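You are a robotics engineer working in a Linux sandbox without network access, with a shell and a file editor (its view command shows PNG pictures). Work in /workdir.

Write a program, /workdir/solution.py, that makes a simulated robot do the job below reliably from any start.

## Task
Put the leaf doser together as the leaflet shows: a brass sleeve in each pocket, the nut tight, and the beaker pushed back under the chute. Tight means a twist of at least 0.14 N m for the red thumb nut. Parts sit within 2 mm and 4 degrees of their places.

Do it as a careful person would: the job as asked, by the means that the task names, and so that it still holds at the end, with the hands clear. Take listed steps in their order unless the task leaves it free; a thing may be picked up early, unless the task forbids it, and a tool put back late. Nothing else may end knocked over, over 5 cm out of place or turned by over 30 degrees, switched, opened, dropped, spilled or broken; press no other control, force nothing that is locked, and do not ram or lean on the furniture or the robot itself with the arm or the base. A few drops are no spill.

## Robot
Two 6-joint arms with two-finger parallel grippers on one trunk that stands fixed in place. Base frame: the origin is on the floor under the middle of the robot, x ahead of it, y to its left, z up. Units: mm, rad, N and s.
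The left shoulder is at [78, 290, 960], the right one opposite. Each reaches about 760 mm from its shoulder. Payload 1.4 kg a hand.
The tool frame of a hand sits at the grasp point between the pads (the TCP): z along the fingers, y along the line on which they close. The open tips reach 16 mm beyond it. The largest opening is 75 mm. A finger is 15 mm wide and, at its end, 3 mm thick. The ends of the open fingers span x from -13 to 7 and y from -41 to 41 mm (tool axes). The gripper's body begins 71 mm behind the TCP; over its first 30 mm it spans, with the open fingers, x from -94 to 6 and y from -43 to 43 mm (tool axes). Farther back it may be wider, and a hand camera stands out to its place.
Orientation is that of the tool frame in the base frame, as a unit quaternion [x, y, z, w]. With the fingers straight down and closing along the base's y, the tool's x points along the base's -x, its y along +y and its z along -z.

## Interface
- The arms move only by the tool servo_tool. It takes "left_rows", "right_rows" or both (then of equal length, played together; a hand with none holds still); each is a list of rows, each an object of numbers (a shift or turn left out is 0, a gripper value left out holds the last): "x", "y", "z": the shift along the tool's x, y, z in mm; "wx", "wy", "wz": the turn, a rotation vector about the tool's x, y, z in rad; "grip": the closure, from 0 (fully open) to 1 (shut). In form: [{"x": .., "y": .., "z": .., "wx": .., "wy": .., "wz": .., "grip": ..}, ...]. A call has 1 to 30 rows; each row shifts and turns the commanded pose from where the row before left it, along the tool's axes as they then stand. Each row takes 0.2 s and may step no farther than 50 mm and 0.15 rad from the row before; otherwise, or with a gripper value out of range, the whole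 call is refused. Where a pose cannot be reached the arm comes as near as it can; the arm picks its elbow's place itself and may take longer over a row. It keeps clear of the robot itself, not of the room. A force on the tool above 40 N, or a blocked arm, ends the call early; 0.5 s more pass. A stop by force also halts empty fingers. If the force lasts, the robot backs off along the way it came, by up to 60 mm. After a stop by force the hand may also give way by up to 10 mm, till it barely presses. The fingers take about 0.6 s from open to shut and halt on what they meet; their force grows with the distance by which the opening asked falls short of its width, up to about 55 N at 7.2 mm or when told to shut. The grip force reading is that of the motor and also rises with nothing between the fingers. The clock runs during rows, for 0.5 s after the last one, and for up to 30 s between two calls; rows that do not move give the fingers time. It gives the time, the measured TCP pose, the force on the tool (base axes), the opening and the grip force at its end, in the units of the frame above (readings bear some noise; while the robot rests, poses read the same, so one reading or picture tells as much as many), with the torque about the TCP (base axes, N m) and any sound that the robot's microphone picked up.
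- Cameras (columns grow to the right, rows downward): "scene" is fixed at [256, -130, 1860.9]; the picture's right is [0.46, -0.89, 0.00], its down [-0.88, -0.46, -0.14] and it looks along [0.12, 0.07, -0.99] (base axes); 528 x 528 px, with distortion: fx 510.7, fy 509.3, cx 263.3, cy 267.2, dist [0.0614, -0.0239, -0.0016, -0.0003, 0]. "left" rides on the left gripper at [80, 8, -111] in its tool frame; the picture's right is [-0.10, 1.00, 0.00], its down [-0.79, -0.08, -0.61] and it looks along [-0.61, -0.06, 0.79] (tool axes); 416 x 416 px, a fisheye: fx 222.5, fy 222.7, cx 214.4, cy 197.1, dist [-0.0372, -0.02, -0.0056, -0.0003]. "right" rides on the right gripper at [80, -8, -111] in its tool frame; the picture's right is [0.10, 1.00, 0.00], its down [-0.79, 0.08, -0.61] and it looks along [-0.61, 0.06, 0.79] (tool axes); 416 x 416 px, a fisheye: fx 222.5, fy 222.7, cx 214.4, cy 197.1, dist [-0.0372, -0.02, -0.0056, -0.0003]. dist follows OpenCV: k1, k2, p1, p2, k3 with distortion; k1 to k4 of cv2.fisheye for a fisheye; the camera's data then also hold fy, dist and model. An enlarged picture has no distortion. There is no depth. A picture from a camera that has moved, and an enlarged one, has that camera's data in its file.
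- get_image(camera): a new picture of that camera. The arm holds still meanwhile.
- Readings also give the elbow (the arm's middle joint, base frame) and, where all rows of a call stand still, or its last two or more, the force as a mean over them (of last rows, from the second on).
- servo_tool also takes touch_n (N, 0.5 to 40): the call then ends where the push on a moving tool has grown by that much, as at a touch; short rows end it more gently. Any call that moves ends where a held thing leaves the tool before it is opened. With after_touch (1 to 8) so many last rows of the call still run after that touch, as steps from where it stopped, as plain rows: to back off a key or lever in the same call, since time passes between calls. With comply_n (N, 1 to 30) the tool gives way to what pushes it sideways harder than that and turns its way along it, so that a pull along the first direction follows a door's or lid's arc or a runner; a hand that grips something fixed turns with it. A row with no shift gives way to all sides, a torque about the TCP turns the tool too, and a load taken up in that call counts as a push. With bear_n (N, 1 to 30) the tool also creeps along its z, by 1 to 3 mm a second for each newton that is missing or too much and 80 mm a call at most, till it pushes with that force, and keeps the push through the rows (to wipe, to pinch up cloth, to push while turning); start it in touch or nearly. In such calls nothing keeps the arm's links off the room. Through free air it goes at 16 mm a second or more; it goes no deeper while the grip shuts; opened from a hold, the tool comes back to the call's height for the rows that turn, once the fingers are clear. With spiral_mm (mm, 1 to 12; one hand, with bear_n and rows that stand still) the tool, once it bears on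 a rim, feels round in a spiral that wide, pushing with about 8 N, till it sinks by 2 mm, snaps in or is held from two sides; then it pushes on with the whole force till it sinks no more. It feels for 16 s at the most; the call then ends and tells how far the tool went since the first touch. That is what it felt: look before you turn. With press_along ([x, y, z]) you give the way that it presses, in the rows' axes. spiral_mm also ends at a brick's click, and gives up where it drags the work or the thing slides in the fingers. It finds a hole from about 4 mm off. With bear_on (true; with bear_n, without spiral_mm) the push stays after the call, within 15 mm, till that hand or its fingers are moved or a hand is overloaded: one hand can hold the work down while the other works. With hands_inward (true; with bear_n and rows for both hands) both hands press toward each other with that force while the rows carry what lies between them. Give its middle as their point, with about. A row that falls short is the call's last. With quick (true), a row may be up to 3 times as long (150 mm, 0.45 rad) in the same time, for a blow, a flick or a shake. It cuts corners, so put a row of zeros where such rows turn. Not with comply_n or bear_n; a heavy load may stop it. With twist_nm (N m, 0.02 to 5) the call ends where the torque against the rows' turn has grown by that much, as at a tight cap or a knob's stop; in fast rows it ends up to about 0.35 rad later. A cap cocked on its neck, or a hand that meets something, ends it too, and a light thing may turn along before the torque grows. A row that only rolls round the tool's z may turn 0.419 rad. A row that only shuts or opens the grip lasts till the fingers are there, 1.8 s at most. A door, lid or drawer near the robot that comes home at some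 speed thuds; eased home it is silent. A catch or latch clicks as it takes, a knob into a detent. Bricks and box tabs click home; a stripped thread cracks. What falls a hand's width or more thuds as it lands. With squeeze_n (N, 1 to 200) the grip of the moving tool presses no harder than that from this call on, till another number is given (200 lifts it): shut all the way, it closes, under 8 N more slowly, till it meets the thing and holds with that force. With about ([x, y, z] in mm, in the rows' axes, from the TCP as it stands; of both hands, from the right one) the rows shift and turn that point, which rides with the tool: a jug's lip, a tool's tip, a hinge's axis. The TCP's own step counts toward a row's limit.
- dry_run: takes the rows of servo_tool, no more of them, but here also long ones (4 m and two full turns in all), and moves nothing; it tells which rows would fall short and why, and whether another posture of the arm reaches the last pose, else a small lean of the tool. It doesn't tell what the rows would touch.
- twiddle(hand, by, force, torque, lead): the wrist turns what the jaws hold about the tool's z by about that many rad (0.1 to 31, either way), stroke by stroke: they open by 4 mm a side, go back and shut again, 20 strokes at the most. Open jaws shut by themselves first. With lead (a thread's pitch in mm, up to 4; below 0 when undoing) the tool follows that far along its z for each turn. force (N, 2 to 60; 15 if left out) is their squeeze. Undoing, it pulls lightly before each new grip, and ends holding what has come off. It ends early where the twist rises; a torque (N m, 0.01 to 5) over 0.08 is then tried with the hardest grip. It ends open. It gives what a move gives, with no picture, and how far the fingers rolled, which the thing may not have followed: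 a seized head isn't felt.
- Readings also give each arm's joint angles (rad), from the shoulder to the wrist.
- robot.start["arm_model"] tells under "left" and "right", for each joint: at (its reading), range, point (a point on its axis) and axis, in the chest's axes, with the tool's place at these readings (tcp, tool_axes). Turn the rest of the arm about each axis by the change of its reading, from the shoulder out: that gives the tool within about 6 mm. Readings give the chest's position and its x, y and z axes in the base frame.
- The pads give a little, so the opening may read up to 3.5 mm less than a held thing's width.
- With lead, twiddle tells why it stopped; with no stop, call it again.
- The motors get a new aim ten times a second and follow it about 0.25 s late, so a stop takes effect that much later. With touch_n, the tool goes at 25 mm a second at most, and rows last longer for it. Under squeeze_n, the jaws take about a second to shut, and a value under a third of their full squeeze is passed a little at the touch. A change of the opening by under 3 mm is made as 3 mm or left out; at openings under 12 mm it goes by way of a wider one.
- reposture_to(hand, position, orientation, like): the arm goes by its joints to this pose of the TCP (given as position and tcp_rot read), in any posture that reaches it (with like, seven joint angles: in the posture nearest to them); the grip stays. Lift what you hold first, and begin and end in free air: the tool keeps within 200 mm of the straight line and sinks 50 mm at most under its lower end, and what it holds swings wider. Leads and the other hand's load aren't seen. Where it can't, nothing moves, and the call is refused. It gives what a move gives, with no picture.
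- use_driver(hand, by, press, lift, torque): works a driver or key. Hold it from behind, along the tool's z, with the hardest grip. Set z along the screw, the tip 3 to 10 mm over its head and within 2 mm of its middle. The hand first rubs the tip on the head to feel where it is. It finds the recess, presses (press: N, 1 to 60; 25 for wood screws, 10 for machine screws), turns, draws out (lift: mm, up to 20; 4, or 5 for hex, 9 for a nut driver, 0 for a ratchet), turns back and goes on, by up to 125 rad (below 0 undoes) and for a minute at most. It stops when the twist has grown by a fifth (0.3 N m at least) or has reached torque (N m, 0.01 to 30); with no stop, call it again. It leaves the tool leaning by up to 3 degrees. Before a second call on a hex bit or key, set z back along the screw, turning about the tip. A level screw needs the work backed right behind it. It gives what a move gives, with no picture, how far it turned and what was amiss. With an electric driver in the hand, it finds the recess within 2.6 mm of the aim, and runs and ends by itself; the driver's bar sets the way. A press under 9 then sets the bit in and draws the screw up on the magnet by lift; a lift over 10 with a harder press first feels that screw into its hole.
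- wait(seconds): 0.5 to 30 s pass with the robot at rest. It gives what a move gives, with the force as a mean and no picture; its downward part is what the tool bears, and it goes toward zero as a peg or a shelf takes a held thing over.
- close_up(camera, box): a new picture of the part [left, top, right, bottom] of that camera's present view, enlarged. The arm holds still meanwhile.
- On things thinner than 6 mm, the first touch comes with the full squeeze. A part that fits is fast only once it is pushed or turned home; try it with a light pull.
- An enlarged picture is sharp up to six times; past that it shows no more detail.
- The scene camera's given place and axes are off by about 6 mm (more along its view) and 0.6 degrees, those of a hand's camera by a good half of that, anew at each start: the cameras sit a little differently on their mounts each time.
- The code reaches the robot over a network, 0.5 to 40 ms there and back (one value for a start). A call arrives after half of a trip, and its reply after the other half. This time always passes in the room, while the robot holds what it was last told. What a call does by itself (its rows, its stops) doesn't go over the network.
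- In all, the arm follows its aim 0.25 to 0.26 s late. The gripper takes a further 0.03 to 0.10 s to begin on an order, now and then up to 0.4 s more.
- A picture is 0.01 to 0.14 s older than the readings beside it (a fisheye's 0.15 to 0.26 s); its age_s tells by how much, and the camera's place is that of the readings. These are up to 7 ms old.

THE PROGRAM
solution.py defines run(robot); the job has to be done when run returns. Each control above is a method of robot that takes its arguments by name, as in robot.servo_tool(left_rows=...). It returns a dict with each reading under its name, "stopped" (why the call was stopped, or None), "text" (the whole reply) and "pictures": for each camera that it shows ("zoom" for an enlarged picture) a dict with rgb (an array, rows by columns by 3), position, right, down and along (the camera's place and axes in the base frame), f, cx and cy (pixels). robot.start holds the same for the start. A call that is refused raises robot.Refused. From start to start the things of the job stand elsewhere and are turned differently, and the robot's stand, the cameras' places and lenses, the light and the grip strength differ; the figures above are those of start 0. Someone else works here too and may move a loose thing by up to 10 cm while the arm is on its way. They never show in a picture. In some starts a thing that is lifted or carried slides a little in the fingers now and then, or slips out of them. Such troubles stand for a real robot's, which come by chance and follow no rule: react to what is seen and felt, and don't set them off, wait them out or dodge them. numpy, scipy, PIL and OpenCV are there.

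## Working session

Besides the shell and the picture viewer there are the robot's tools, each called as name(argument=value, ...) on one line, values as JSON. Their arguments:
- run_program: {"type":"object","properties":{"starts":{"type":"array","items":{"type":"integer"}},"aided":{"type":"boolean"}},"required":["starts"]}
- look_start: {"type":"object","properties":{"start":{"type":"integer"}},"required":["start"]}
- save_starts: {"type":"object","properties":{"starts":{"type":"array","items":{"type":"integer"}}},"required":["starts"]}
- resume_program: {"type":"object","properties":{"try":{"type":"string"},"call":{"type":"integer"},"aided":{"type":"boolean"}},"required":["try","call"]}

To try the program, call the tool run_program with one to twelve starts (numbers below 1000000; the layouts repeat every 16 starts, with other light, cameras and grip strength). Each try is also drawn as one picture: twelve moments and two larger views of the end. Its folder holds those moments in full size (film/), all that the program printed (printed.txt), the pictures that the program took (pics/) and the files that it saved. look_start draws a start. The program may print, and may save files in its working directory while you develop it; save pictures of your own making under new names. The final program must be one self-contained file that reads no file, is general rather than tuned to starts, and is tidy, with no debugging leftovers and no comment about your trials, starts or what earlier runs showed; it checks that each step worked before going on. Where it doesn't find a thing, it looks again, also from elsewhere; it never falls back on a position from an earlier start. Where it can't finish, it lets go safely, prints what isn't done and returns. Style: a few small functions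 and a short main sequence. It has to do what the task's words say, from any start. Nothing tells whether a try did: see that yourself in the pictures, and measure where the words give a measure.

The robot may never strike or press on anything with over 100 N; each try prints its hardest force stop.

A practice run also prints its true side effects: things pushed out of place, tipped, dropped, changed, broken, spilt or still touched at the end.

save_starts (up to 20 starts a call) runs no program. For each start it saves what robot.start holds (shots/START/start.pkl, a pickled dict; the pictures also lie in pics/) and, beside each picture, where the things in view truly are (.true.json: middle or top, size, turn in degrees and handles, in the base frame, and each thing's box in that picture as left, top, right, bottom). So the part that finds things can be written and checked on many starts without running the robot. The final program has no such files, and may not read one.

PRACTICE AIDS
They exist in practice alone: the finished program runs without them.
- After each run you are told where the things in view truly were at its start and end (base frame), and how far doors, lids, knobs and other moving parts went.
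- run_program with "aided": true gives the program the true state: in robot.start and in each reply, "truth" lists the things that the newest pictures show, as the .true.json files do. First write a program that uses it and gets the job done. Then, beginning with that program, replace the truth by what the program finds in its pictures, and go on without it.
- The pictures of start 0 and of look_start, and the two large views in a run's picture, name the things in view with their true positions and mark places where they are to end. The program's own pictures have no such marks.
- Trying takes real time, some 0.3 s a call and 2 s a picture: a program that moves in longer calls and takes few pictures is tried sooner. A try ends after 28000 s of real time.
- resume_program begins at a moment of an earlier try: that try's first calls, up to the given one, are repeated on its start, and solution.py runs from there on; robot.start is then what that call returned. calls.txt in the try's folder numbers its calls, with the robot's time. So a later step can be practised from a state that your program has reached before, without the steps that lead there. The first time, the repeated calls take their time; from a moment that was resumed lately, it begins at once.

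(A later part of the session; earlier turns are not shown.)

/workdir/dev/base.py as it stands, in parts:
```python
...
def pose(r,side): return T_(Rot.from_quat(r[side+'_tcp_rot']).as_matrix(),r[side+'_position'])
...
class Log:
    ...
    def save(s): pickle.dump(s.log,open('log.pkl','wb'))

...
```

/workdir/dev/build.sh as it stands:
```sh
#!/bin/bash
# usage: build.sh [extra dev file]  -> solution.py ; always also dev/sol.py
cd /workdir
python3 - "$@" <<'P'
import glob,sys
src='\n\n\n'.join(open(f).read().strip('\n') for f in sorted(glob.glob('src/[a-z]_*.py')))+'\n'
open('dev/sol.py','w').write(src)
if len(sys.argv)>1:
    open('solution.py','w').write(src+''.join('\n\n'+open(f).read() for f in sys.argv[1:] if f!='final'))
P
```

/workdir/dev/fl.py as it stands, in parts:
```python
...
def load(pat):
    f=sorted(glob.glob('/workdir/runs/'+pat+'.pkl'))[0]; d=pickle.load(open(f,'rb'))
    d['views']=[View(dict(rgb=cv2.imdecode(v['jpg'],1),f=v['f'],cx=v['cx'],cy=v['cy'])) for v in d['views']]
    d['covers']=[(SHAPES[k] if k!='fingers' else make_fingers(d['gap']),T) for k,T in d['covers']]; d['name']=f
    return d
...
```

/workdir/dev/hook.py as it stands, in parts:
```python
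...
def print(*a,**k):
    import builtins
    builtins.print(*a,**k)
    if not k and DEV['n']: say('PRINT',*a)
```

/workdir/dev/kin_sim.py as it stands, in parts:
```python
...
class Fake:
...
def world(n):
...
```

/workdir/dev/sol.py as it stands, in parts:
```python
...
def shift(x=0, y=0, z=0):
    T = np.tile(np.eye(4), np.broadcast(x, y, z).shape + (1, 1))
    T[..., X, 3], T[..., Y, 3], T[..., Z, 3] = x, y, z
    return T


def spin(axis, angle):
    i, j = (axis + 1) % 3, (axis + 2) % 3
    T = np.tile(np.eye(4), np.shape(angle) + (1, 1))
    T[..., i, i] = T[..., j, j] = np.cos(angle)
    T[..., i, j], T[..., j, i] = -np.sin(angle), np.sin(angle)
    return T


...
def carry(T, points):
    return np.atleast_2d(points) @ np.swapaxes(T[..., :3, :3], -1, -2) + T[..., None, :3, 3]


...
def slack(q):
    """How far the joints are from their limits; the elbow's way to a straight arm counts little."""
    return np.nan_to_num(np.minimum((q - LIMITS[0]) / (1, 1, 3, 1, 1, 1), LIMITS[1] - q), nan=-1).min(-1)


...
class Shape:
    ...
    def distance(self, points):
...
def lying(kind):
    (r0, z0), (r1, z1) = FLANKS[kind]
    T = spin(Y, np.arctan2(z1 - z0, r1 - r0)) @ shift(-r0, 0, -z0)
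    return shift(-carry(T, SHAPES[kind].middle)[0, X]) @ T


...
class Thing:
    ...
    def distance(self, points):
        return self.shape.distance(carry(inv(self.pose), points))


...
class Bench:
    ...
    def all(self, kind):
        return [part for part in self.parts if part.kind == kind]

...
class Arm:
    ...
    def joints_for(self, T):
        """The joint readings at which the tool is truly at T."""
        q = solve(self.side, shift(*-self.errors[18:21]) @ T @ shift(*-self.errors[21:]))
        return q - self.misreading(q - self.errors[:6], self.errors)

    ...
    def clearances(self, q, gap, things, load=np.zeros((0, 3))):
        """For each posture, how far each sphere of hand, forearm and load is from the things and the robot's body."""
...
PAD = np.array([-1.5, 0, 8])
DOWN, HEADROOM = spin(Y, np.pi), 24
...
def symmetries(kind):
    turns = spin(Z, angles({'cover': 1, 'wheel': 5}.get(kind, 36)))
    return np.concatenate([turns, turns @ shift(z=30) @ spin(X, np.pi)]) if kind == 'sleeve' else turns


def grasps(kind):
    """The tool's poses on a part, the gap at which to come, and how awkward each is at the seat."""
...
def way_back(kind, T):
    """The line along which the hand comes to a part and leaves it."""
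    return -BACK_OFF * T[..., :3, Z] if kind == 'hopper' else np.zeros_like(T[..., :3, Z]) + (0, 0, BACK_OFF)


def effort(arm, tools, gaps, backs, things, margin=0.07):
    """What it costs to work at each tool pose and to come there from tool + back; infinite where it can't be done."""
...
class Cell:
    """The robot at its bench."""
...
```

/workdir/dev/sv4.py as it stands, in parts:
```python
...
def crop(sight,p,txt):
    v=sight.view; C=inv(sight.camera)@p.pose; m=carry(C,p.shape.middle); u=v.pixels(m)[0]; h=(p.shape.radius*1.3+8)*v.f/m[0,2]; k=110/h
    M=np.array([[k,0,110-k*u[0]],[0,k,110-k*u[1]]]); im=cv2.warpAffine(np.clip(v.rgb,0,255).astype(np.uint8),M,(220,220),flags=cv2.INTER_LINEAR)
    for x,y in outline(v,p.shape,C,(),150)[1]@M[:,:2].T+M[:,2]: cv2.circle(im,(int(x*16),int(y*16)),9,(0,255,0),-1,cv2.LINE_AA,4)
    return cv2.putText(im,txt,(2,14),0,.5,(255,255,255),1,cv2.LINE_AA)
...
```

```bash
cd /workdir; cat > /tmp/a.py <<'E'
import pickle,glob,re,collections
C=collections.Counter()
for f in sorted(glob.glob('runs/02*/log.pkl')):
    try: L=pickle.load(open(f,'rb'))
    except Exception as e: print(f,e); continue
    for n,name,kw,r in L:
        t=r.get('text','')
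        for l in t.split('\n'):
            if 'out of reach' in l or 'topped' in l: print(f[5:-8],n,l[:330]) if 'torque against' not in l else None
E
python3 /tmp/a.py; grep -n 'PROBE\|HOVER\|HIGH' runs/028_start2/log.txt | head -40
```

```text
020_start13 331 stopped in row 6 (right hand): the torque grew by the amount asked; the commanded pose is now the measured one
020_start13 336 stopped in row 9 (right hand): the torque grew by the amount asked; the commanded pose is now the measured one
021_start13 344 stopped in row 10 (left hand): the torque grew by the amount asked; the commanded pose is now the measured one
021_start13 349 stopped in row 23 (left hand): the held thing left the tool; the commanded pose is now the measured one
022_start13 51 stopped in row 6 (left hand): the force on the tool changed by as much as was asked; the commanded pose now lies on the row's line, as far along as the tool got
022_start13 53 stopped in row 3 (left hand): the force on the tool changed by as much as was asked; the commanded pose now lies on the row's line, as far along as the tool got
022_start13 75 stopped in row 10 (left hand): the force on the tool changed by as much as was asked; the commanded pose now lies on the row's line, as far along as the tool got
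022_start13 104 stopped in row 7 (left hand): the force on the tool changed by as much as was asked; the commanded pose now lies on the row's line, as far along as the tool got
022_start13 130 stopped in row 5 (left hand): the force on the tool changed by as much as was asked; the commanded pose now lies on the row's line, as far along as the tool got
022_start13 152 stopped in row 6 (left hand): the force on the tool changed by as much as was asked; the commanded pose now lies on the row's line, as far along as the tool got
022_start13 178 stopped in row 5 (left hand): the force on the tool changed by as much as was asked; the commanded pose now lies on the row's line, as far along as the tool got
022_start13 188 stopped in row 7 (left hand): the force on the tool changed by as much as was asked; the commanded pose now lies on the row's line, as far along as the tool got
022_start13 215 stopped in row 3 (left hand): the force on the tool changed by as much as was asked; the commanded pose now lies on the row's line, as far along as the tool got
022_start13 221 stopped in row 7 (left hand): the force on the tool changed by as much as was asked; the commanded pose now lies on the row's line, as far along as the tool got
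022_start13 244 stopped in row 3 (right hand): the force on the tool changed by as much as was asked; the commanded pose now lies on the row's line, as far along as the tool got
022_start13 258 stopped in row 3 (right hand): the force on the tool changed by as much as was asked; the commanded pose now lies on the row's line, as far along as the tool got
022_start13 262 stopped in row 3 (right hand): the force on the tool changed by as much as was asked; the commanded pose now lies on the row's line, as far along as the tool got
022_start13 266 stopped in row 3 (right hand): the force on the tool changed by as much as was asked; the commanded pose now lies on the row's line, as far along as the tool got
022_start13 270 stopped in row 2 (right hand): the force on the tool changed by as much as was asked; the commanded pose now lies on the row's line, as far along as the tool got
022_start13 274 stopped in row 2 (right hand): the force on the tool changed by as much as was asked; the commanded pose now lies on the row's line, as far along as the tool got
022_start13 282 stopped in row 2 (right hand): the force on the tool changed by as much as was asked; the commanded pose now lies on the row's line, as far along as the tool got
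022_start13 287 stopped in row 4 (right hand): the force on the tool changed by as much as was asked; the commanded pose now lies on the row's line, as far along as the tool got
022_start13 290 stopped in row 14 (right hand): the arm was blocked; the commanded pose is now the measured one
022_start15 63 stopped in row 7 (right hand): the force on the tool changed by as much as was asked; the commanded pose now lies on the row's line, as far along as the tool got
022_start15 100 stopped in row 4 (left hand): the force on the tool changed by as much as was asked; the commanded pose now lies on the row's line, as far along as the tool got
022_start15 104 stopped in row 10 (left hand): the force on the tool changed by as much as was asked; the commanded pose now lies on the row's line, as far along as the tool got
022_start15 127 stopped in row 7 (left hand): the force on the tool changed by as much as was asked; the commanded pose now lies on the row's line, as far along as the tool got
022_start15 153 stopped in row 7 (left hand): the force on the tool changed by as much as was asked; the commanded pose now lies on the row's line, as far along as the tool got
022_start15 178 stopped in row 6 (left hand): the force on the tool changed by as much as was asked; the commanded pose now lies on the row's line, as far along as the tool got
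022_start15 199 stopped in row 4 (left hand): the force on the tool changed by as much as was asked; the commanded pose now lies on the row's line, as far along as the tool got
022_start15 225 stopped in row 2 (left hand): the force on the tool changed by as much as was asked; the commanded pose now lies on the row's line, as far along as the tool got
022_start15 233 stopped in row 2 (left hand): the force on the tool changed by as much as was asked; the commanded pose now lies on the row's line, as far along as the tool got
022_start15 237 stopped in row 2 (left hand): the force on the tool changed by as much as was asked; the commanded pose now lies on the row's line, as far along as the tool got
022_start15 243 stopped in row 2 (left hand): the force on the tool changed by as much as was asked; the commanded pose now lies on the row's line, as far along as the tool got
022_start15 249 stopped in row 2 (left hand): the force on the tool changed by as much as was asked; the commanded pose now lies on the row's line, as far along as the tool got
022_start15 253 stopped in row 2 (left hand): the force on the tool changed by as much as was asked; the commanded pose now lies on the row's line, as far along as the tool got
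022_start15 257 stopped in row 2 (left hand): the force on the tool changed by as much as was asked; the commanded pose now lies on the row's line, as far along as the tool got
022_start15 285 stopped in row 3 (left hand): the force on the tool changed by as much as was asked; the commanded pose now lies on the row's line, as far along as the tool got
022_start15 314 stopped in row 2 (right hand): the force on the tool changed by as much as was asked; the commanded pose now lies on the row's line, as far along as the tool got
022_start15 322 stopped in row 2 (right hand): the force on the tool changed by as much as was asked; the commanded pose now lies on the row's line, as far along as the tool got
022_start15 328 stopped in row 3 (right hand): the force on the tool changed by as much as was asked; the commanded pose now lies on the row's line, as far along as the tool got
022_start15 340 stopped in row 3 (right hand): the force on the tool changed by as much as was asked; the commanded pose now lies on the row's line, as far along as the tool got
022_start15 345 stopped in row 4 (right hand): the force on the tool changed by as much as was asked; the commanded pose now lies on the row's line, as far along as the tool got
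022_start15 348 stopped in row 13 (right hand): the arm was blocked; the commanded pose is now the measured one
023_start0 391 stopped in row 5 (right hand): the torque grew by the amount asked; the commanded pose is now the measured one
023_start0 446 stopped in row 5 (right hand): the torque grew by the amount asked; the commanded pose is now the measured one
023_start0 496 stopped in row 3 (right hand): the torque grew by the amount asked; the commanded pose is now the measured one
023_start0 526 stopped in row 4 (right hand): the torque grew by the amount asked; the commanded pose is now the measured one
023_start13 398 stopped in row 11 (left hand): the torque grew by the amount asked; the commanded pose is now the measured one
023_start13 453 stopped in row 14 (left hand): the held thing left the tool; the commanded pose is now the measured one
023_start13 463 stopped in row 6 (left hand): the torque grew by the amount asked; the commanded pose is now the measured one
023_start13 468 stopped in row 6 (left hand): the torque grew by the amount asked; the commanded pose is now the measured one
023_start13 546 stopped in row 11 (right hand): the force on the tool passed its limit at 42 N (the readings are from after the stop); the commanded pose is now the measured one
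023_start15 391 stopped in row 12 (right hand): the torque grew by the amount asked; the commanded pose is now the measured one
023_start15 396 stopped in row 7 (right hand): the torque grew by the amount asked; the commanded pose is now the measured one
023_start3 392 stopped in row 4 (right hand): the torque grew by the amount asked; the commanded pose is now the measured one
023_start3 402 stopped in row 4 (right hand): the torque grew by the amount asked; the commanded pose is now the measured one
023_start3 412 stopped in row 4 (right hand): the torque grew by the amount asked; the commanded pose is now the measured one
023_start3 417 stopped in row 5 (right hand): the torque grew by the amount asked; the commanded pose is now the measured one
025_start1 290 stopped in row 3 (left hand): the torque grew by the amount asked; the commanded pose is now the measured one
025_start1 375 stopped in row 3 (left hand): the torque grew by the amount asked; the commanded pose is now the measured one
025_start1 385 stopped in row 3 (left hand): the torque grew by the amount asked; the commanded pose is now the measured one
025_start1 489 left hand out of reach, approached as far as the arm can: row 6 (row 6: the arm would meet the robot's body; short by 6.0 mm and 0.035 rad)
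025_start1 490 left hand out of reach, approached as far as the arm can: row 1 (row 1: the arm would meet the robot's body; short by 21.0 mm and 0.035 rad)
025_start1 491 left hand out of reach, approached as far as the arm can: row 1 (row 1: the arm would meet the robot's body; short by 30.0 mm and 0.017 rad)
025_start1 496 left hand out of reach, approached as far as the arm can: row 1 (row 1: joint 4 at its end (1 is at the shoulder); short by 18.0 mm and 0.052 rad)
025_start1 498 left hand out of reach, approached as far as the arm can: row 2 (row 2: joint 4 at its end (1 is at the shoulder); short by 23.0 mm and 0.052 rad)
025_start1 500 left hand out of reach, approached as far as the arm can: row 1 (row 1: joint 4 at its end (1 is at the shoulder); short by 31.0 mm and 0.035 rad)
025_start1 502 left hand out of reach, approached as far as the arm can: row 1 (row 1: joint 4 at its end (1 is at the shoulder); short by 18.0 mm and 0.087 rad)
025_start1 509 left hand out of reach, approached as far as the arm can: row 14 (row 14: joint 4 at its end (1 is at the shoulder); short by 2.0 mm and 0.07 rad)
025_start1 511 left hand out of reach, approached as far as the arm can: row 23 (row 23: joint 3, 4 at its end (1 is at the shoulder); short by 16.0 mm and 0.052 rad)
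025_start39 253 stopped in row 3 (right hand): the torque grew by the amount asked; the commanded pose is now the measured one
025_start39 270 stopped in row 6 (right hand): the torque grew by the amount asked; the commanded pose is now the measured one
025_start39 373 stopped in row 5 (right hand): the torque grew by the amount asked; the commanded pose is now the measured one
025_start39 383 stopped in row 8 (right hand): the torque grew by the amount asked; the commanded pose is now the measured one
025_start4 368 stopped in row 6 (left hand): the torque grew by the amount asked; the commanded pose is now the measured one
025_start4 373 stopped in row 4 (left hand): the torque grew by the amount asked; the commanded pose is now the measured one
025_start9 53 right hand out of reach, approached as far as the arm can: row 8 (row 8: the arm would meet the robot's body; short by 15.0 mm and 0.052 rad)
025_start9 55 right hand out of reach, approached as far as the arm can: row 15 (row 15: the arm would meet the robot's body; short by 3.0 mm and 0.0 rad)
025_start9 62 right hand out of reach, approached as far as the arm can: row 11 (row 11: joint 4 at its end (1 is at the shoulder); short by 14.0 mm and 0.052 rad)
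025_start9 66 right hand out of reach, approached as far as the arm can: row 1 (row 1: joint 4 at its end (1 is at the shoulder); short by 23.0 mm and 0.035 rad)
025_start9 75 right hand out of reach, approached as far as the arm can: row 1 (row 1: joint 4 at its end (1 is at the shoulder); short by 23.0 mm and 0.035 rad)
025_start9 81 right hand out of reach, approached as far as the arm can: row 1 (row 1: joint 4 at its end (1 is at the shoulder); short by 25.0 mm and 0.052 rad)
025_start9 82 right hand out of reach, approached as far as the arm can: row 1 (row 1: joint 4 at its end (1 is at the shoulder); short by 3.0 mm and 0.0 rad)
025_start9 85 right hand out of reach, approached as far as the arm can: row 1 (row 1: joint 4 at its end (1 is at the shoulder); short by 26.0 mm and 0.052 rad)
025_start9 93 right hand out of reach, approached as far as the arm can: row 1 (row 1: joint 4 at its end (1 is at the shoulder); short by 29.0 mm and 0.052 rad)
025_start9 106 right hand out of reach, approached as far as the arm can: row 1 (row 1: joint 4 at its end (1 is at the shoulder); short by 30.0 mm and 0.052 rad)
025_start9 109 right hand out of reach, approached as far as the arm can: row 1 (row 1: joint 4 at its end (1 is at the shoulder); short by 29.0 mm and 0.052 rad)
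025_start9 116 right hand out of reach, approached as far as the arm can: row 1 (row 1: joint 4 at its end (1 is at the shoulder); short by 31.0 mm and 0.07 rad)
025_start9 129 right hand out of reach, approached as far as the arm can: row 1 (row 1: joint 4 at its end (1 is at the shoulder); short by 19.0 mm and 0.035 rad)
025_start9 132 right hand out of reach, approached as far as the arm can: row 1 (row 1: joint 4 at its end (1 is at the shoulder); short by 25.0 mm and 0.052 rad)
025_start9 140 right hand out of reach, approached as far as the arm can: row 1 (row 1: joint 4 at its end (1 is at the shoulder); short by 21.0 mm and 0.035 rad)
025_start9 153 right hand out of reach, approached as far as the arm can: row 1 (row 1: joint 4 at its end (1 is at the shoulder); short by 28.0 mm and 0.07 rad)
025_start9 156 right hand out of reach, approached as far as the arm can: row 1 (row 1: joint 4 at its end (1 is at the shoulder); short by 28.0 mm and 0.07 rad)
025_start9 164 right hand out of reach, approached as far as the arm can: row 1 (row 1: joint 4 at its end (1 is at the shoulder); short by 30.0 mm and 0.07 rad)
025_start9 176 right hand out of reach, approached as far as the arm can: row 1 (row 1: joint 4 at its end (1 is at the shoulder); short by 22.0 mm and 0.035 rad)
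025_start9 179 right hand out of reach, approached as far as the arm can: row 1 (row 1: joint 4 at its end (1 is at the shoulder); short by 22.0 mm and 0.052 rad)
025_start9 188 right hand out of reach, approached as far as the arm can: row 1 (row 1: joint 4 at its end (1 is at the shoulder); short by 23.0 mm and 0.052 rad)
025_start9 201 right hand out of reach, approached as far as the arm can: row 1 (row 1: joint 4 at its end (1 is at the shoulder); short by 24.0 mm and 0.052 rad)
025_start9 204 right hand out of reach, approached as far as the arm can: row 1 (row 1: joint 4 at its end (1 is at the shoulder); short by 32.0 mm and 0.087 rad)
025_start9 213 right hand out of reach, approached as far as the arm can: row 1 (row 1: joint 4 at its end (1 is at the shoulder); short by 22.0 mm and 0.052 rad)
025_start9 226 right hand out of reach, approached as far as the arm can: row 1 (row 1: joint 4 at its end (1 is at the shoulder); short by 24.0 mm and 0.052 rad)
025_start9 229 right hand out of reach, approached as far as the arm can: row 1 (row 1: joint 4 at its end (1 is at the shoulder); short by 25.0 mm and 0.052 rad)
025_start9 238 right hand out of reach, approached as far as the arm can: row 1 (row 1: joint 4 at its end (1 is at the shoulder); short by 25.0 mm and 0.07 rad)
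025_start9 248 right hand out of reach, approached as far as the arm can: row 1 (row 1: joint 4 at its end (1 is at the shoulder); short by 23.0 mm and 0.07 rad)
025_start9 254 right hand out of reach, approached as far as the arm can: row 1 (row 1: joint 4 at its end (1 is at the shoulder); short by 25.0 mm and 0.07 rad)
028_start0 248 stopped in row 5 (right hand): the torque grew by the amount asked; the commanded pose is now the measured one
028_start0 253 stopped in row 7 (right hand): the torque grew by the amount asked; the commanded pose is now the measured one
028_start0 258 stopped in row 8 (right hand): the torque grew by the amount asked; the commanded pose is now the measured one
028_start2 291 stopped in row 4 (left hand): the torque grew by the amount asked; the commanded pose is now the measured one
028_start2 301 stopped in row 13 (left hand): the torque grew by the amount asked; the commanded pose is now the measured one
028_start2 306 stopped in row 15 (left hand): the torque grew by the amount asked; the commanded pose is now the measured one
028_start2 311 stopped in row 3 (left hand): the torque grew by the amount asked; the commanded pose is now the measured one
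028_start2 316 stopped in row 4 (left hand): the torque grew by the amount asked; the commanded pose is now the measured one
028_start2 321 stopped in row 3 (left hand): the torque grew by the amount asked; the commanded pose is now the measured one
028_start2 326 stopped in row 10 (left hand): the torque grew by the amount asked; the commanded pose is now the measured one
028_start39 237 stopped in row 7 (right hand): the torque grew by the amount asked; the commanded pose is now the measured one
028_start39 247 stopped in row 4 (right hand): the torque grew by the amount asked; the commanded pose is now the measured one
028_start39 252 stopped in row 14 (right hand): the torque grew by the amount asked; the commanded pose is now the measured one
028_start39 257 stopped in row 11 (right hand): the torque grew by the amount asked; the commanded pose is now the measured one
028_start39 263 right hand out of reach, approached as far as the arm can: row 1 (row 1: the arm can't take that pose from this posture; short by 0.0 mm and 0.052 rad)
028_start5 242 stopped in row 8 (right hand): the torque grew by the amount asked; the commanded pose is now the measured one
028_start5 247 stopped in row 10 (right hand): the torque grew by the amount asked; the commanded pose is now the measured one
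19: 49 HIGH [-2.6 -0.6 65.7]
23: 51 HOVER [-0.7  1.5 48.2]
27: 53 PROBE [-0.9  0.6 33.9]
43: 73 HIGH [-0.2 -3.6 34.7]
47: 75 HOVER [-2.4 -1.1 16.1]
51: 77 PROBE [-0.1  0.7 11.2]
56: 80 PROBE [-0.4  0.8 12.6]
61: 83 PROBE [-0.1  0.8 12.2]
66: 86 PROBE [ 6.   2.7 16. ]
71: 89 PROBE [-0.2  0.8 12.6]
76: 92 PROBE [-0.2  0.4 12.3]
81: 95 PROBE [ 6.1  2.9 15.9]
86: 98 PROBE [-0.4  0.2 12.3]
91:101 PROBE [-0.5  1.1 12.3]
96:104 PROBE [-0.4  0.9 12.2]
101:107 PROBE [-0.6  0.3 12.5]
106:110 PROBE [-0.3  0.9 12.3]
120:128 HIGH [-5.2 -4.6 25.4]
124:130 HOVER [-0.8 -1.7 14.9]
128:132 PROBE [-1.  -0.3  3.5]
143:152 HIGH [-1.1 -1.7 28.5]
147:154 HOVER [-0.6 -0.5 18.4]
151:156 PROBE [0.1 1.1 7.3]
```

```bash
cd /workdir; cat runs/027_start10/log.txt | grep -v ' fit ' | cut -c1-600 | head -20; ls runs/027_start10 shots/10/pics; python3 -c "
import json
for t in json.load(open('shots/10/pics/000_scene.true.json'))['things']: print({k:v for k,v in t.items() if k!='box'})
" | cut -c1-220
```

```text
runs/027_start10:
calls.txt
film
film.png
pics
printed.txt
solution.py

shots/10/pics:
000_left.json
000_left.png
000_left.true.json
000_right.json
000_right.png
000_right.true.json
000_scene.json
000_scene.png
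000_scene.true.json
{'name': 'copper chute', 'centre': [500.0, 113.0, 759.0], 'size': [36.0, 36.0, 39.0], 'yaw': 172.0, 'tilt': 0, 'foot_top_z': [740.0, 779.0]}
{'name': 'dosing wheel', 'centre': [691.0, 175.0, 761.0], 'size': [119.0, 119.0, 42.0], 'yaw': -51.0, 'tilt': 0, 'foot_top_z': [740.0, 782.0]}
{'name': 'brass dosing sleeve', 'centre': [511.0, 174.0, 755.0], 'size': [30.0, 30.0, 30.0], 'yaw': 148.0, 'tilt': 0, 'foot_top_z': [740.0, 770.0]}
{'name': 'brass dosing sleeve', 'centre': [542.0, 224.0, 755.0], 'size': [30.0, 30.0, 30.0], 'yaw': -7.0, 'tilt': 0, 'foot_top_z': [740.0, 770.0]}
{'name': 'brass dosing sleeve', 'centre': [618.0, 346.0, 745.0], 'size': [30.0, 30.0, 30.0], 'yaw': 142.0, 'tilt': 0, 'foot_top_z': [730.0, 760.0]}
{'name': 'brass dosing sleeve', 'centre': [525.0, 356.0, 745.0], 'size': [30.0, 30.0, 30.0], 'yaw': 64.0, 'tilt': 0, 'foot_top_z': [730.0, 760.0]}
{'name': 'brass dosing sleeve', 'centre': [549.0, 275.0, 755.0], 'size': [30.0, 30.0, 30.0], 'yaw': -94.0, 'tilt': 0, 'foot_top_z': [740.0, 770.0]}
{'name': 'wheel cover', 'centre': [647.0, -232.0, 754.0], 'size': [124.0, 149.0, 28.0], 'yaw': -98.0, 'tilt': 0, 'foot_top_z': [740.0, 768.0]}
{'name': 'steel hopper', 'centre': [665.0, -350.0, 797.0], 'size': [80.0, 80.0, 115.0], 'yaw': -90.0, 'tilt': 0, 'foot_top_z': [740.0, 855.0]}
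{'name': 'hopper lid', 'centre': [511.0, -403.0, 754.0], 'size': [82.0, 82.0, 28.0], 'yaw': 68.0, 'tilt': 0, 'foot_top_z': [740.0, 768.0]}
{'name': 'catch beaker', 'centre': [521.0, -260.0, 761.0], 'size': [43.0, 43.0, 42.0], 'yaw': -90.0, 'tilt': 0, 'foot_top_z': [740.0, 782.0]}
{'name': 'red thumb nut', 'centre': [764.0, -361.0, 745.0], 'size': [31.0, 31.0, 32.0], 'yaw': -82.0, 'tilt': 90, 'foot_top_z': [726.0, 764.0]}cat: runs/027_start10/log.txt: No such file or directory
```

look_start(start=10)

```text
time_s: 0.0
left_position: [251.8, 472.5, 1012.1]
left_tcp_rot: [-0.002, 1.0, 0.009, -0.003]
left_contact_force: [-0.5, -0.2, -0.4]
left_torque: [0.03, -0.01, -0.04]
left_finger_gap: 75.1
left_gripper_force: 0.0
left_joint angles: [-0.621, 0.077, 0.0, 1.62, 1.438, 1.588, -0.62]
left_elbow: [92.9, 322.9, 1222.9]
right_position: [271.8, -451.4, 1010.2]
right_tcp_rot: [0.003, 1.0, -0.007, 0.0]
right_contact_force: [0.4, -0.1, -0.7]
right_torque: [-0.01, -0.05, 0.02]
right_finger_gap: 75.1
right_gripper_force: 0.1
right_joint angles: [-0.529, 0.094, 0.0, 1.606, 1.433, 1.583, -0.522]
right_elbow: [98.8, -323.1, 1222.9]
chest position: [0.1, 0.2, 960.1]
chest axes: [[1.0, 0.0, 0.0], [0.0, 1.0, 0.0], [0.0, 0.0, 1.0]]
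pictures: runs/029_start10/pics/000_scene.png, runs/029_start10/pics/000_right.png, runs/029_start10/pics/000_left.png
```

View /workdir/runs/029_start10/pics/000_scene.png

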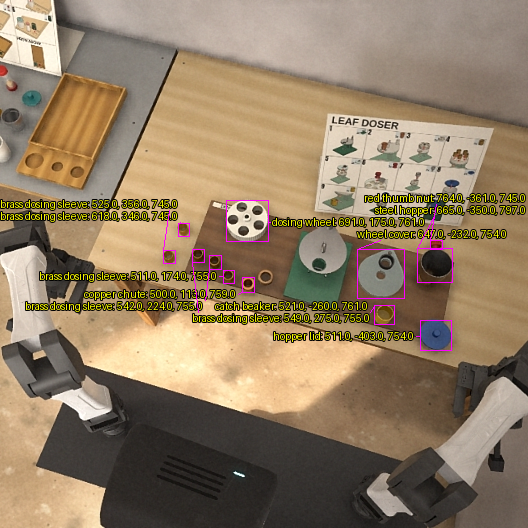

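```bash
cd /workdir; cat runs/027_start10/printed.txt | tail -12 | cut -c1-200; ls runs/027_start10/pics | head; grep -l 'nut' runs/*start10/log.txt runs/*start26/log.txt runs/*start10/printed.txt runs/*start26/printed.txt 2>/dev/null; ls runs | grep 'start10\|start26'
```

```text
after [ -4.9  -5.1 -10.1 -10.   -4.9  -8.7] [-195.  -295.  1710.  1210.     4.8    9. ]
["right hand out of reach, approached as far as the arm can: row 5 (row 5: the arm would meet the robot's body; short by 14.0 mm and 0.0 rad)"] ['stopped', 'text', 'time_s', 'left_position', 'left_tcp
pose [324.5 -59.2 881.6] [324.5, -59.2, 881.4]
0.7999999999999972 None [323.2, -63.5, 882.9] 2, -0.6, -2.1]
right_torque: [0.06, -0.08, -0.03]
right_finger_gap: 75.1
right_gripper_force: 0.1
right_joint angles: [1.066, 0.077, 0.0, 2.522, -0.257, 2.489, 0.642]
right_elbow: [78.9, -264.8, 1223.2]
chest position: [0.1, 0.2, 960.1]
chest axes: [[1.0, 0.0, 0.0], [0.0, 1.0, 0.0], [0.0, 0.0, 1.0]]
after [ -5.8   0.4  -9.3 -15.8  -7.1 -10.1] [-194.  -300.  1709.  1216.     6.8   10. ]
000_left.json
000_left.png
000_right.json
000_right.png
000_scene.json
000_scene.png
010_start26
011_start10
027_start10
029_start10
```

```bash
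cd /workdir; ls runs/011_start10 runs/011_start10/pics | head -40; cat runs/011_start10/printed.txt | cut -c1-200 | head; cat dev/feas.py | head -30
```

```text
runs/011_start10:
calls.txt
film
film.png
pics
printed.txt
rep.pkl
solution.py

runs/011_start10/pics:
000_left.json
000_left.png
000_right.json
000_right.png
000_scene.json
000_scene.png
exec(open('/workdir/dev/sol.py').read()); exec(open('/workdir/dev/hook.py').read())
cell,done=thaw('runs/023_start13/state542.pkl'); arms=cell.arms
for a in arms: a.errors*=0; a.hand=make_hand(a.side)
order=['chute','wheel','sleeve','cover','nut','hopper','lid','beaker']
for x0,y0 in ((455,-60),(455,90),(505,-10),(555,-10),(555,-60),(605,-60)):
    B=Bench(shift(x0+12.5,y0,740)); B.fixtures.append(Thing('leaflet',B.pose@shift(230,0,-10))); out=[]
    for kind in order:
        seats=host_of(B,kind).pose@free_seats(B,kind); clear,_,release=DEPTHS[kind]; holds,gaps,awk=grasps(kind)
        c=options(arms,kind,shift(z=release)@seats,B.things(),clear-release+41)[0]
        pit=np.degrees(np.arccos(-holds[:,2,2])).round().astype(int)
        out.append('%s '%kind+'/'.join('%d-%d(%.1f)'%(pit[np.isfinite(r)].min(),pit[np.isfinite(r)].max(),r.min()) if np.isfinite(r).any() else 'x' for r in c))
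        t=Thing(kind,seats[0]); t.mounted=True; B.parts.append(t)
    print(x0,y0,*out,sep='  ')
```

```bash
cd /workdir; export OMP_NUM_THREADS=1; dev/build.sh; cat > /tmp/b.py <<'E'
import sys; sys.argv=['x']
exec(open('/workdir/dev/kin_sim.py').read())
n=10
s0=pickle.load(open(f'/workdir/shots/{n}/start.pkl','rb')); R=Fake(s0); cell=Cell(R); B=world(n); arm=cell.arms[1]
(nut,)=B.all('nut'); (hop,)=B.all('hopper'); c=nut.middle
B.parts=[nut,hop]
holds,gaps,awk=grasps('nut')
for az in range(0,360,20):
    T=spin(Z,np.radians(az))@lying('nut'); nut.pose=shift(c[0],c[1],730)@T
    tools=((nut.pose@symmetries('nut'))[:,None]@holds).reshape(-1,4,4); g=np.tile(gaps,36); out=[]
    for things in (B.things(),B.things(hop)):
        for m in (.07,.02,0):
            e=effort(arm,tools,g,way_back('nut',tools),things,m); out.append(int(np.isfinite(e).sum()))
    q=arm.joints_for(tools); ok=slack(q)>0
    print(az,out,'reachable',ok.sum(), 'pitch',np.degrees(np.arccos(-tools[ok][:,2,2])).round().min() if ok.any() else None)
E
python3 /tmp/b.py
```

```text
0 [0, 0, 0, 0, 0, 0] reachable 0 pitch None
20 [0, 0, 0, 0, 0, 0] reachable 8 pitch 73.0
40 [0, 0, 0, 0, 0, 0] reachable 32 pitch 54.0
60 [0, 0, 0, 0, 0, 0] reachable 64 pitch 50.0
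80 [0, 0, 0, 0, 0, 0] reachable 77 pitch 50.0
100 [0, 0, 0, 0, 0, 0] reachable 89 pitch 48.0
120 [0, 0, 0, 0, 0, 0] reachable 102 pitch 41.0
140 [0, 0, 0, 0, 0, 0] reachable 121 pitch 48.0
160 [0, 0, 0, 0, 0, 0] reachable 152 pitch 50.0
180 [0, 0, 0, 0, 0, 0] reachable 157 pitch 50.0
200 [0, 0, 0, 0, 0, 0] reachable 143 pitch 50.0
220 [0, 0, 0, 0, 0, 0] reachable 106 pitch 48.0
240 [0, 0, 0, 0, 0, 0] reachable 98 pitch 41.0
260 [0, 0, 0, 0, 0, 0] reachable 85 pitch 50.0
280 [0, 0, 0, 0, 0, 0] reachable 71 pitch 50.0
300 [0, 0, 0, 0, 0, 0] reachable 52 pitch 44.0
320 [0, 0, 0, 0, 0, 0] reachable 17 pitch 61.0
340 [0, 0, 0, 0, 0, 0] reachable 4 pitch 75.0
```

```bash
cd /workdir; ls runs/010_start26 runs/010_start26/pics | head -50 | tr '\n' ' '; python3 -c "
from PIL import Image
im=Image.open('shots/10/pics/000_scene.png').crop((395,215,475,295)).resize((640,640),Image.BICUBIC); im.save('pics/a.png')"
```

```text
runs/010_start26: calls.txt film film.png log.pkl pics printed.txt solution.py  runs/010_start26/pics: 000_left.json 000_left.png 000_right.json 000_right.png 000_scene.json 000_scene.png 004_zoom.json 004_zoom.png 005_zoom.json 005_zoom.png 007_zoom.json 007_zoom.png 008_zoom.json 008_zoom.png 010_zoom.json 010_zoom.png 011_zoom.json 011_zoom.png 014_scene.json 014_scene.png 015_zoom.json 015_zoom.png 016_zoom.json 016_zoom.png 017_zoom.json 017_zoom.png 018_zoom.json 018_zoom.png 019_zoom.json 019_zoom.png 020_zoom.json 020_zoom.png 021_zoom.json 021_zoom.png 022_zoom.json 022_zoom.png 023_zoom.json 023_zoom.png 024_zoom.json 024_zoom.png 
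```

View /workdir/pics/a.png

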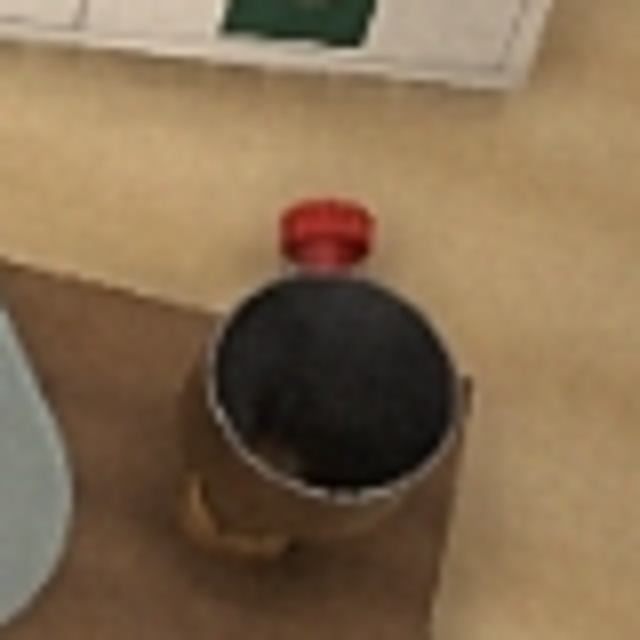

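```bash
cd /workdir; for r in 025_start1 025_start4 025_start9 025_start39; do echo $r; grep -m1 update runs/$r/log.txt | tr ';' '\n' | grep -v 'tilt [0-3] ' | cut -c1-90; done; python3 - <<'E'
import json,glob
for n in range(16):
    T={}
    for f in glob.glob(f'/workdir/shots/{n}/pics/000_*.true.json'):
        for t in json.load(open(f))['things']: T[(t['name'],tuple(t['centre']))]=t
    print(n,[(t['name'].split()[-1],*map(int,t['centre']),int(t['yaw']),t['tilt']) for t in T.values() if t['tilt']>30])
E
```

```text
025_start1
 20 update 47s None -> lid [ 389. -314.  753.] tilt 15 az -89 0.51
 beaker [ 337. -164.  757.] tilt 20 az -178 0.78
 hopper [ 484. -358.  764.] tilt 79 az -115 0.48
 sleeve [319. 265. 745.] tilt 91 az 174 0.68
025_start4
 21 update 42s None -> lid [ 403. -322.  754.] tilt 15 az -89 0.51
 sleeve [357. 316. 744.] tilt 89 az 10 0.66
 sleeve [667. 418. 745.] tilt 91 az 28 0.64
025_start9
 chute [344. 143. 745.] tilt 91 az -179 0.51
 sleeve [529. 348. 745.] tilt 89 az 94 0.63 missing []
025_start39
 nut [ 349. -153.  745.] tilt 91 az 178 0.50
 chute [348.  51. 745.] tilt 93 az 180 0.56
 sleeve [353. 161. 744.] tilt 88 az -3 0.74
0 []
1 [('sleeve', 311, 253, 744, -95, 90), ('hopper', 478, -370, 765, 109, 78)]
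2 [('sleeve', 434, 484, 744, 178, 90), ('hopper', 533, -324, 762, 9, 72)]
3 []
4 [('sleeve', 356, 310, 744, -81, 90), ('sleeve', 668, 410, 744, 118, 90)]
5 [('sleeve', 412, 76, 744, -93, 90), ('sleeve', 721, 269, 744, -84, 90)]
6 [('nut', 355, -77, 745, 87, 91)]
7 [('chute', 350, 50, 744, 82, 92), ('sleeve', 355, 161, 745, 86, 91), ('nut', 351, -154, 745, 86, 91)]
8 [('sleeve', 311, 136, 744, -92, 90), ('sleeve', 428, 329, 745, -2, 90)]
9 [('chute', 356, 135, 744, -89, 90), ('sleeve', 542, 340, 744, 4, 90)]
10 [('nut', 764, -361, 745, -82, 90)]
11 [('sleeve', 454, 433, 744, 175, 90), ('sleeve', 664, 416, 745, 124, 90), ('hopper', 689, -297, 762, -102, 72)]
12 [('chute', 352, 333, 744, 82, 92), ('hopper', 601, -374, 762, -103, 71)]
13 []
14 [('chute', 299, 140, 744, 91, 90), ('sleeve', 492, 336, 745, 4, 90)]
15 []
```

```bash
cd /workdir; export OMP_NUM_THREADS=1; cat > /tmp/b.py <<'E'
import sys; sys.argv=['x']
exec(open('/workdir/dev/kin_sim.py').read())
n=10
s0=pickle.load(open(f'/workdir/shots/{n}/start.pkl','rb')); R=Fake(s0); cell=Cell(R); B=world(n); arm=cell.arms[1]
(nut,)=B.all('nut'); (hop,)=B.all('hopper'); c=nut.middle
B.parts=[nut,hop]
for az in (0,8,16):
  nut.pose=shift(c[0],c[1],730)@spin(Z,np.radians(az))@lying('nut')
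  for up in (0,4,7):
   for z in (-2,1.5,5):
    P=np.array(list(product(range(100,181,5),np.arange(0,360,5))))
    tools=nut.pose@spin(Z,np.radians(P[:,1]))@shift(-up,0,z)@spin(Y,-np.radians(P[:,0]))@DOWN@shift(*-PAD); out=[]
    for things in (B.things(),B.things(hop)):
        for m in (.07,.02):
            e=effort(arm,tools,52,way_back('nut',tools),things,m); out.append(int(np.isfinite(e).sum()))
    k=e.argmin(); print(az,up,z,out,P[k],'%.1f'%e[k],arm.joints_for(tools[k]),carry(tools[k],PAD))
E
python3 /tmp/b.py
```

```text
0 0 -2 [0, 0, 0, 0] [100   0] inf [nan nan nan nan nan nan] [[ 746. -361.  745.]]
0 0 1.5 [0, 0, 0, 0] [100   0] inf [nan nan nan nan nan nan] [[ 749.5 -361.   745. ]]
0 0 5 [0, 0, 0, 0] [100   0] inf [nan nan nan nan nan nan] [[ 753. -361.  745.]]
0 4 -2 [0, 0, 0, 0] [100   0] inf [nan nan nan nan nan nan] [[ 746. -361.  749.]]
0 4 1.5 [0, 0, 0, 0] [100   0] inf [nan nan nan nan nan nan] [[ 749.5 -361.   749. ]]
0 4 5 [0, 0, 0, 0] [100   0] inf [nan nan nan nan nan nan] [[ 753. -361.  749.]]
0 7 -2 [0, 0, 0, 0] [100   0] inf [nan nan nan nan nan nan] [[ 746. -361.  752.]]
0 7 1.5 [0, 0, 0, 0] [100   0] inf [nan nan nan nan nan nan] [[ 749.5 -361.   752. ]]
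0 7 5 [0, 0, 0, 0] [100   0] inf [nan nan nan nan nan nan] [[ 753. -361.  752.]]
8 0 -2 [0, 0, 0, 0] [100   0] inf [nan nan nan nan nan nan] [[ 746.2 -363.5  745. ]]
8 0 1.5 [0, 0, 0, 0] [100   0] inf [nan nan nan nan nan nan] [[ 749.6 -363.   745. ]]
8 0 5 [0, 0, 0, 0] [100   0] inf [nan nan nan nan nan nan] [[ 753.1 -362.5  745. ]]
8 4 -2 [0, 0, 0, 0] [100   0] inf [nan nan nan nan nan nan] [[ 746.1 -363.5  749. ]]
8 4 1.5 [0, 0, 0, 0] [100   0] inf [nan nan nan nan nan nan] [[ 749.6 -363.   749. ]]
8 4 5 [0, 0, 0, 0] [100   0] inf [nan nan nan nan nan nan] [[ 753.1 -362.5  749. ]]
8 7 -2 [0, 0, 0, 0] [100   0] inf [nan nan nan nan nan nan] [[ 746.1 -363.5  752. ]]
8 7 1.5 [0, 0, 0, 0] [100   0] inf [nan nan nan nan nan nan] [[ 749.6 -363.   752. ]]
8 7 5 [0, 0, 0, 0] [100   0] inf [nan nan nan nan nan nan] [[ 753.1 -362.5  752. ]]
16 0 -2 [0, 0, 0, 0] [100   0] inf [nan nan nan nan nan nan] [[ 746.7 -366.   745. ]]
16 0 1.5 [0, 0, 0, 0] [100   0] inf [nan nan nan nan nan nan] [[ 750.1 -365.   745. ]]
16 0 5 [0, 0, 0, 0] [100   0] inf [nan nan nan nan nan nan] [[ 753.4 -364.   745. ]]
16 4 -2 [0, 0, 0, 0] [100   0] inf [nan nan nan nan nan nan] [[ 746.7 -366.   749. ]]
16 4 1.5 [0, 0, 0, 0] [100   0] inf [nan nan nan nan nan nan] [[ 750. -365.  749.]]
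16 4 5 [0, 0, 0, 0] [100   0] inf [nan nan nan nan nan nan] [[ 753.4 -364.   749. ]]
16 7 -2 [0, 0, 0, 0] [100   0] inf [nan nan nan nan nan nan] [[ 746.7 -366.   752. ]]
16 7 1.5 [0, 0, 0, 0] [100   0] inf [nan nan nan nan nan nan] [[ 750. -365.  752.]]
16 7 5 [0, 0, 0, 0] [100   0] inf [nan nan nan nan nan nan] [[ 753.4 -364.   752. ]]
```

```bash
cd /workdir; export OMP_NUM_THREADS=1; cat > /tmp/b.py <<'E'
import sys; sys.argv=['x']
exec(open('/workdir/dev/kin_sim.py').read())
n=10
s0=pickle.load(open(f'/workdir/shots/{n}/start.pkl','rb')); R=Fake(s0); cell=Cell(R); B=world(n); arm=cell.arms[1]
(nut,)=B.all('nut'); (hop,)=B.all('hopper'); c=nut.middle
B.parts=[nut,hop]
az=8
nut.pose=shift(c[0],c[1],730)@spin(Z,np.radians(az))@lying('nut')
for up in (0,4,7):
   for z in (-2,1.5):
    P=np.array(list(product(range(100,181,2),np.arange(0,360,5))))
    tools=nut.pose@spin(Z,np.radians(P[:,1]))@shift(-up,0,z)@spin(Y,-np.radians(P[:,0]))@DOWN@shift(*-PAD); out=[]
    q=arm.joints_for(tools); k=np.flatnonzero(slack(q)>0.02)
    room=arm.clearances(q[k],np.full(len(k),52),B.things(hop))
    for j in np.argsort(-room.min(1))[:2]:
        s=room[j].argmin(); pt=carry(tools[k[j]],arm.hand[s,:3]+(0,52*arm.hand[s,4],0))
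        print(up,z,P[k[j]],'q',q[k[j]].round(2).tolist(),'room %.1f'%room[j].min(),arm.hand[s],pt,[t.kind for t in B.things(hop) if t.distance(pt)[0]<arm.hand[s,3]+1])
print(len(arm.hand))
E
python3 /tmp/b.py
```

```text
0 -2 [138 350] q [-0.09, 1.44, 0.59, 0.25, 0.06, -0.28] room -3.6 [  89.   -8. -123.   29.    0.] [[ 590.3 -389.8  765.4]] ['board']
0 -2 [138 345] q [-0.07, 1.42, 0.66, 0.19, -0.02, -0.33] room -3.6 [ 5.6  3.1 15.7  1.   0.5] [[ 743.7 -338.2  727.4]] ['table']
0 1.5 [138 350] q [-0.09, 1.48, 0.5, 0.3, 0.06, -0.28] room -3.5 [  89.   -8. -123.   29.    0.] [[ 593.7 -389.3  765.5]] ['board']
0 1.5 [138 345] q [-0.07, 1.45, 0.59, 0.23, -0.02, -0.33] room -3.6 [ 5.6  3.1 15.7  1.   0.5] [[ 747.2 -337.7  727.4]] ['table']
4 -2 [138 350] q [-0.09, 1.43, 0.6, 0.26, 0.06, -0.28] room 0.2 [5.9 0.4 6.  1.  0.5] [[ 736.2 -338.7  740.2]] ['board']
4 -2 [138 355] q [-0.11, 1.47, 0.5, 0.33, 0.13, -0.23] room -0.0 [  89.   -8. -123.   29.    0.] [[ 590.5 -391.3  769. ]] ['board']
4 1.5 [138 350] q [-0.09, 1.47, 0.51, 0.3, 0.05, -0.28] room 0.4 [  89.   -8. -123.   29.    0.] [[ 593.6 -388.6  769.4]] ['board']
4 1.5 [138 345] q [-0.07, 1.44, 0.6, 0.23, -0.02, -0.33] room -0.1 [5.9 5.4 1.8 1.  0.5] [[ 735.9 -333.6  739.3]] ['board']
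7 -2 [138 355] q [-0.11, 1.46, 0.51, 0.33, 0.13, -0.23] room 3.0 [  89.   -8. -123.   29.    0.] [[ 590.4 -391.   772. ]] []
7 -2 [138 350] q [-0.09, 1.42, 0.6, 0.26, 0.06, -0.28] room 0.7 [5.8 4.5 7.4 1.  0.5] [[ 736.7 -334.2  741.6]] ['board']
7 1.5 [138 350] q [-0.09, 1.46, 0.52, 0.3, 0.05, -0.28] room 3.4 [  89.   -8. -123.   29.    0.] [[ 593.5 -388.1  772.4]] []
7 1.5 [138 345] q [-0.06, 1.43, 0.61, 0.23, -0.02, -0.33] room 1.2 [5.9 5.4 1.8 1.  0.5] [[ 735.8 -332.9  742.2]] []
159
```

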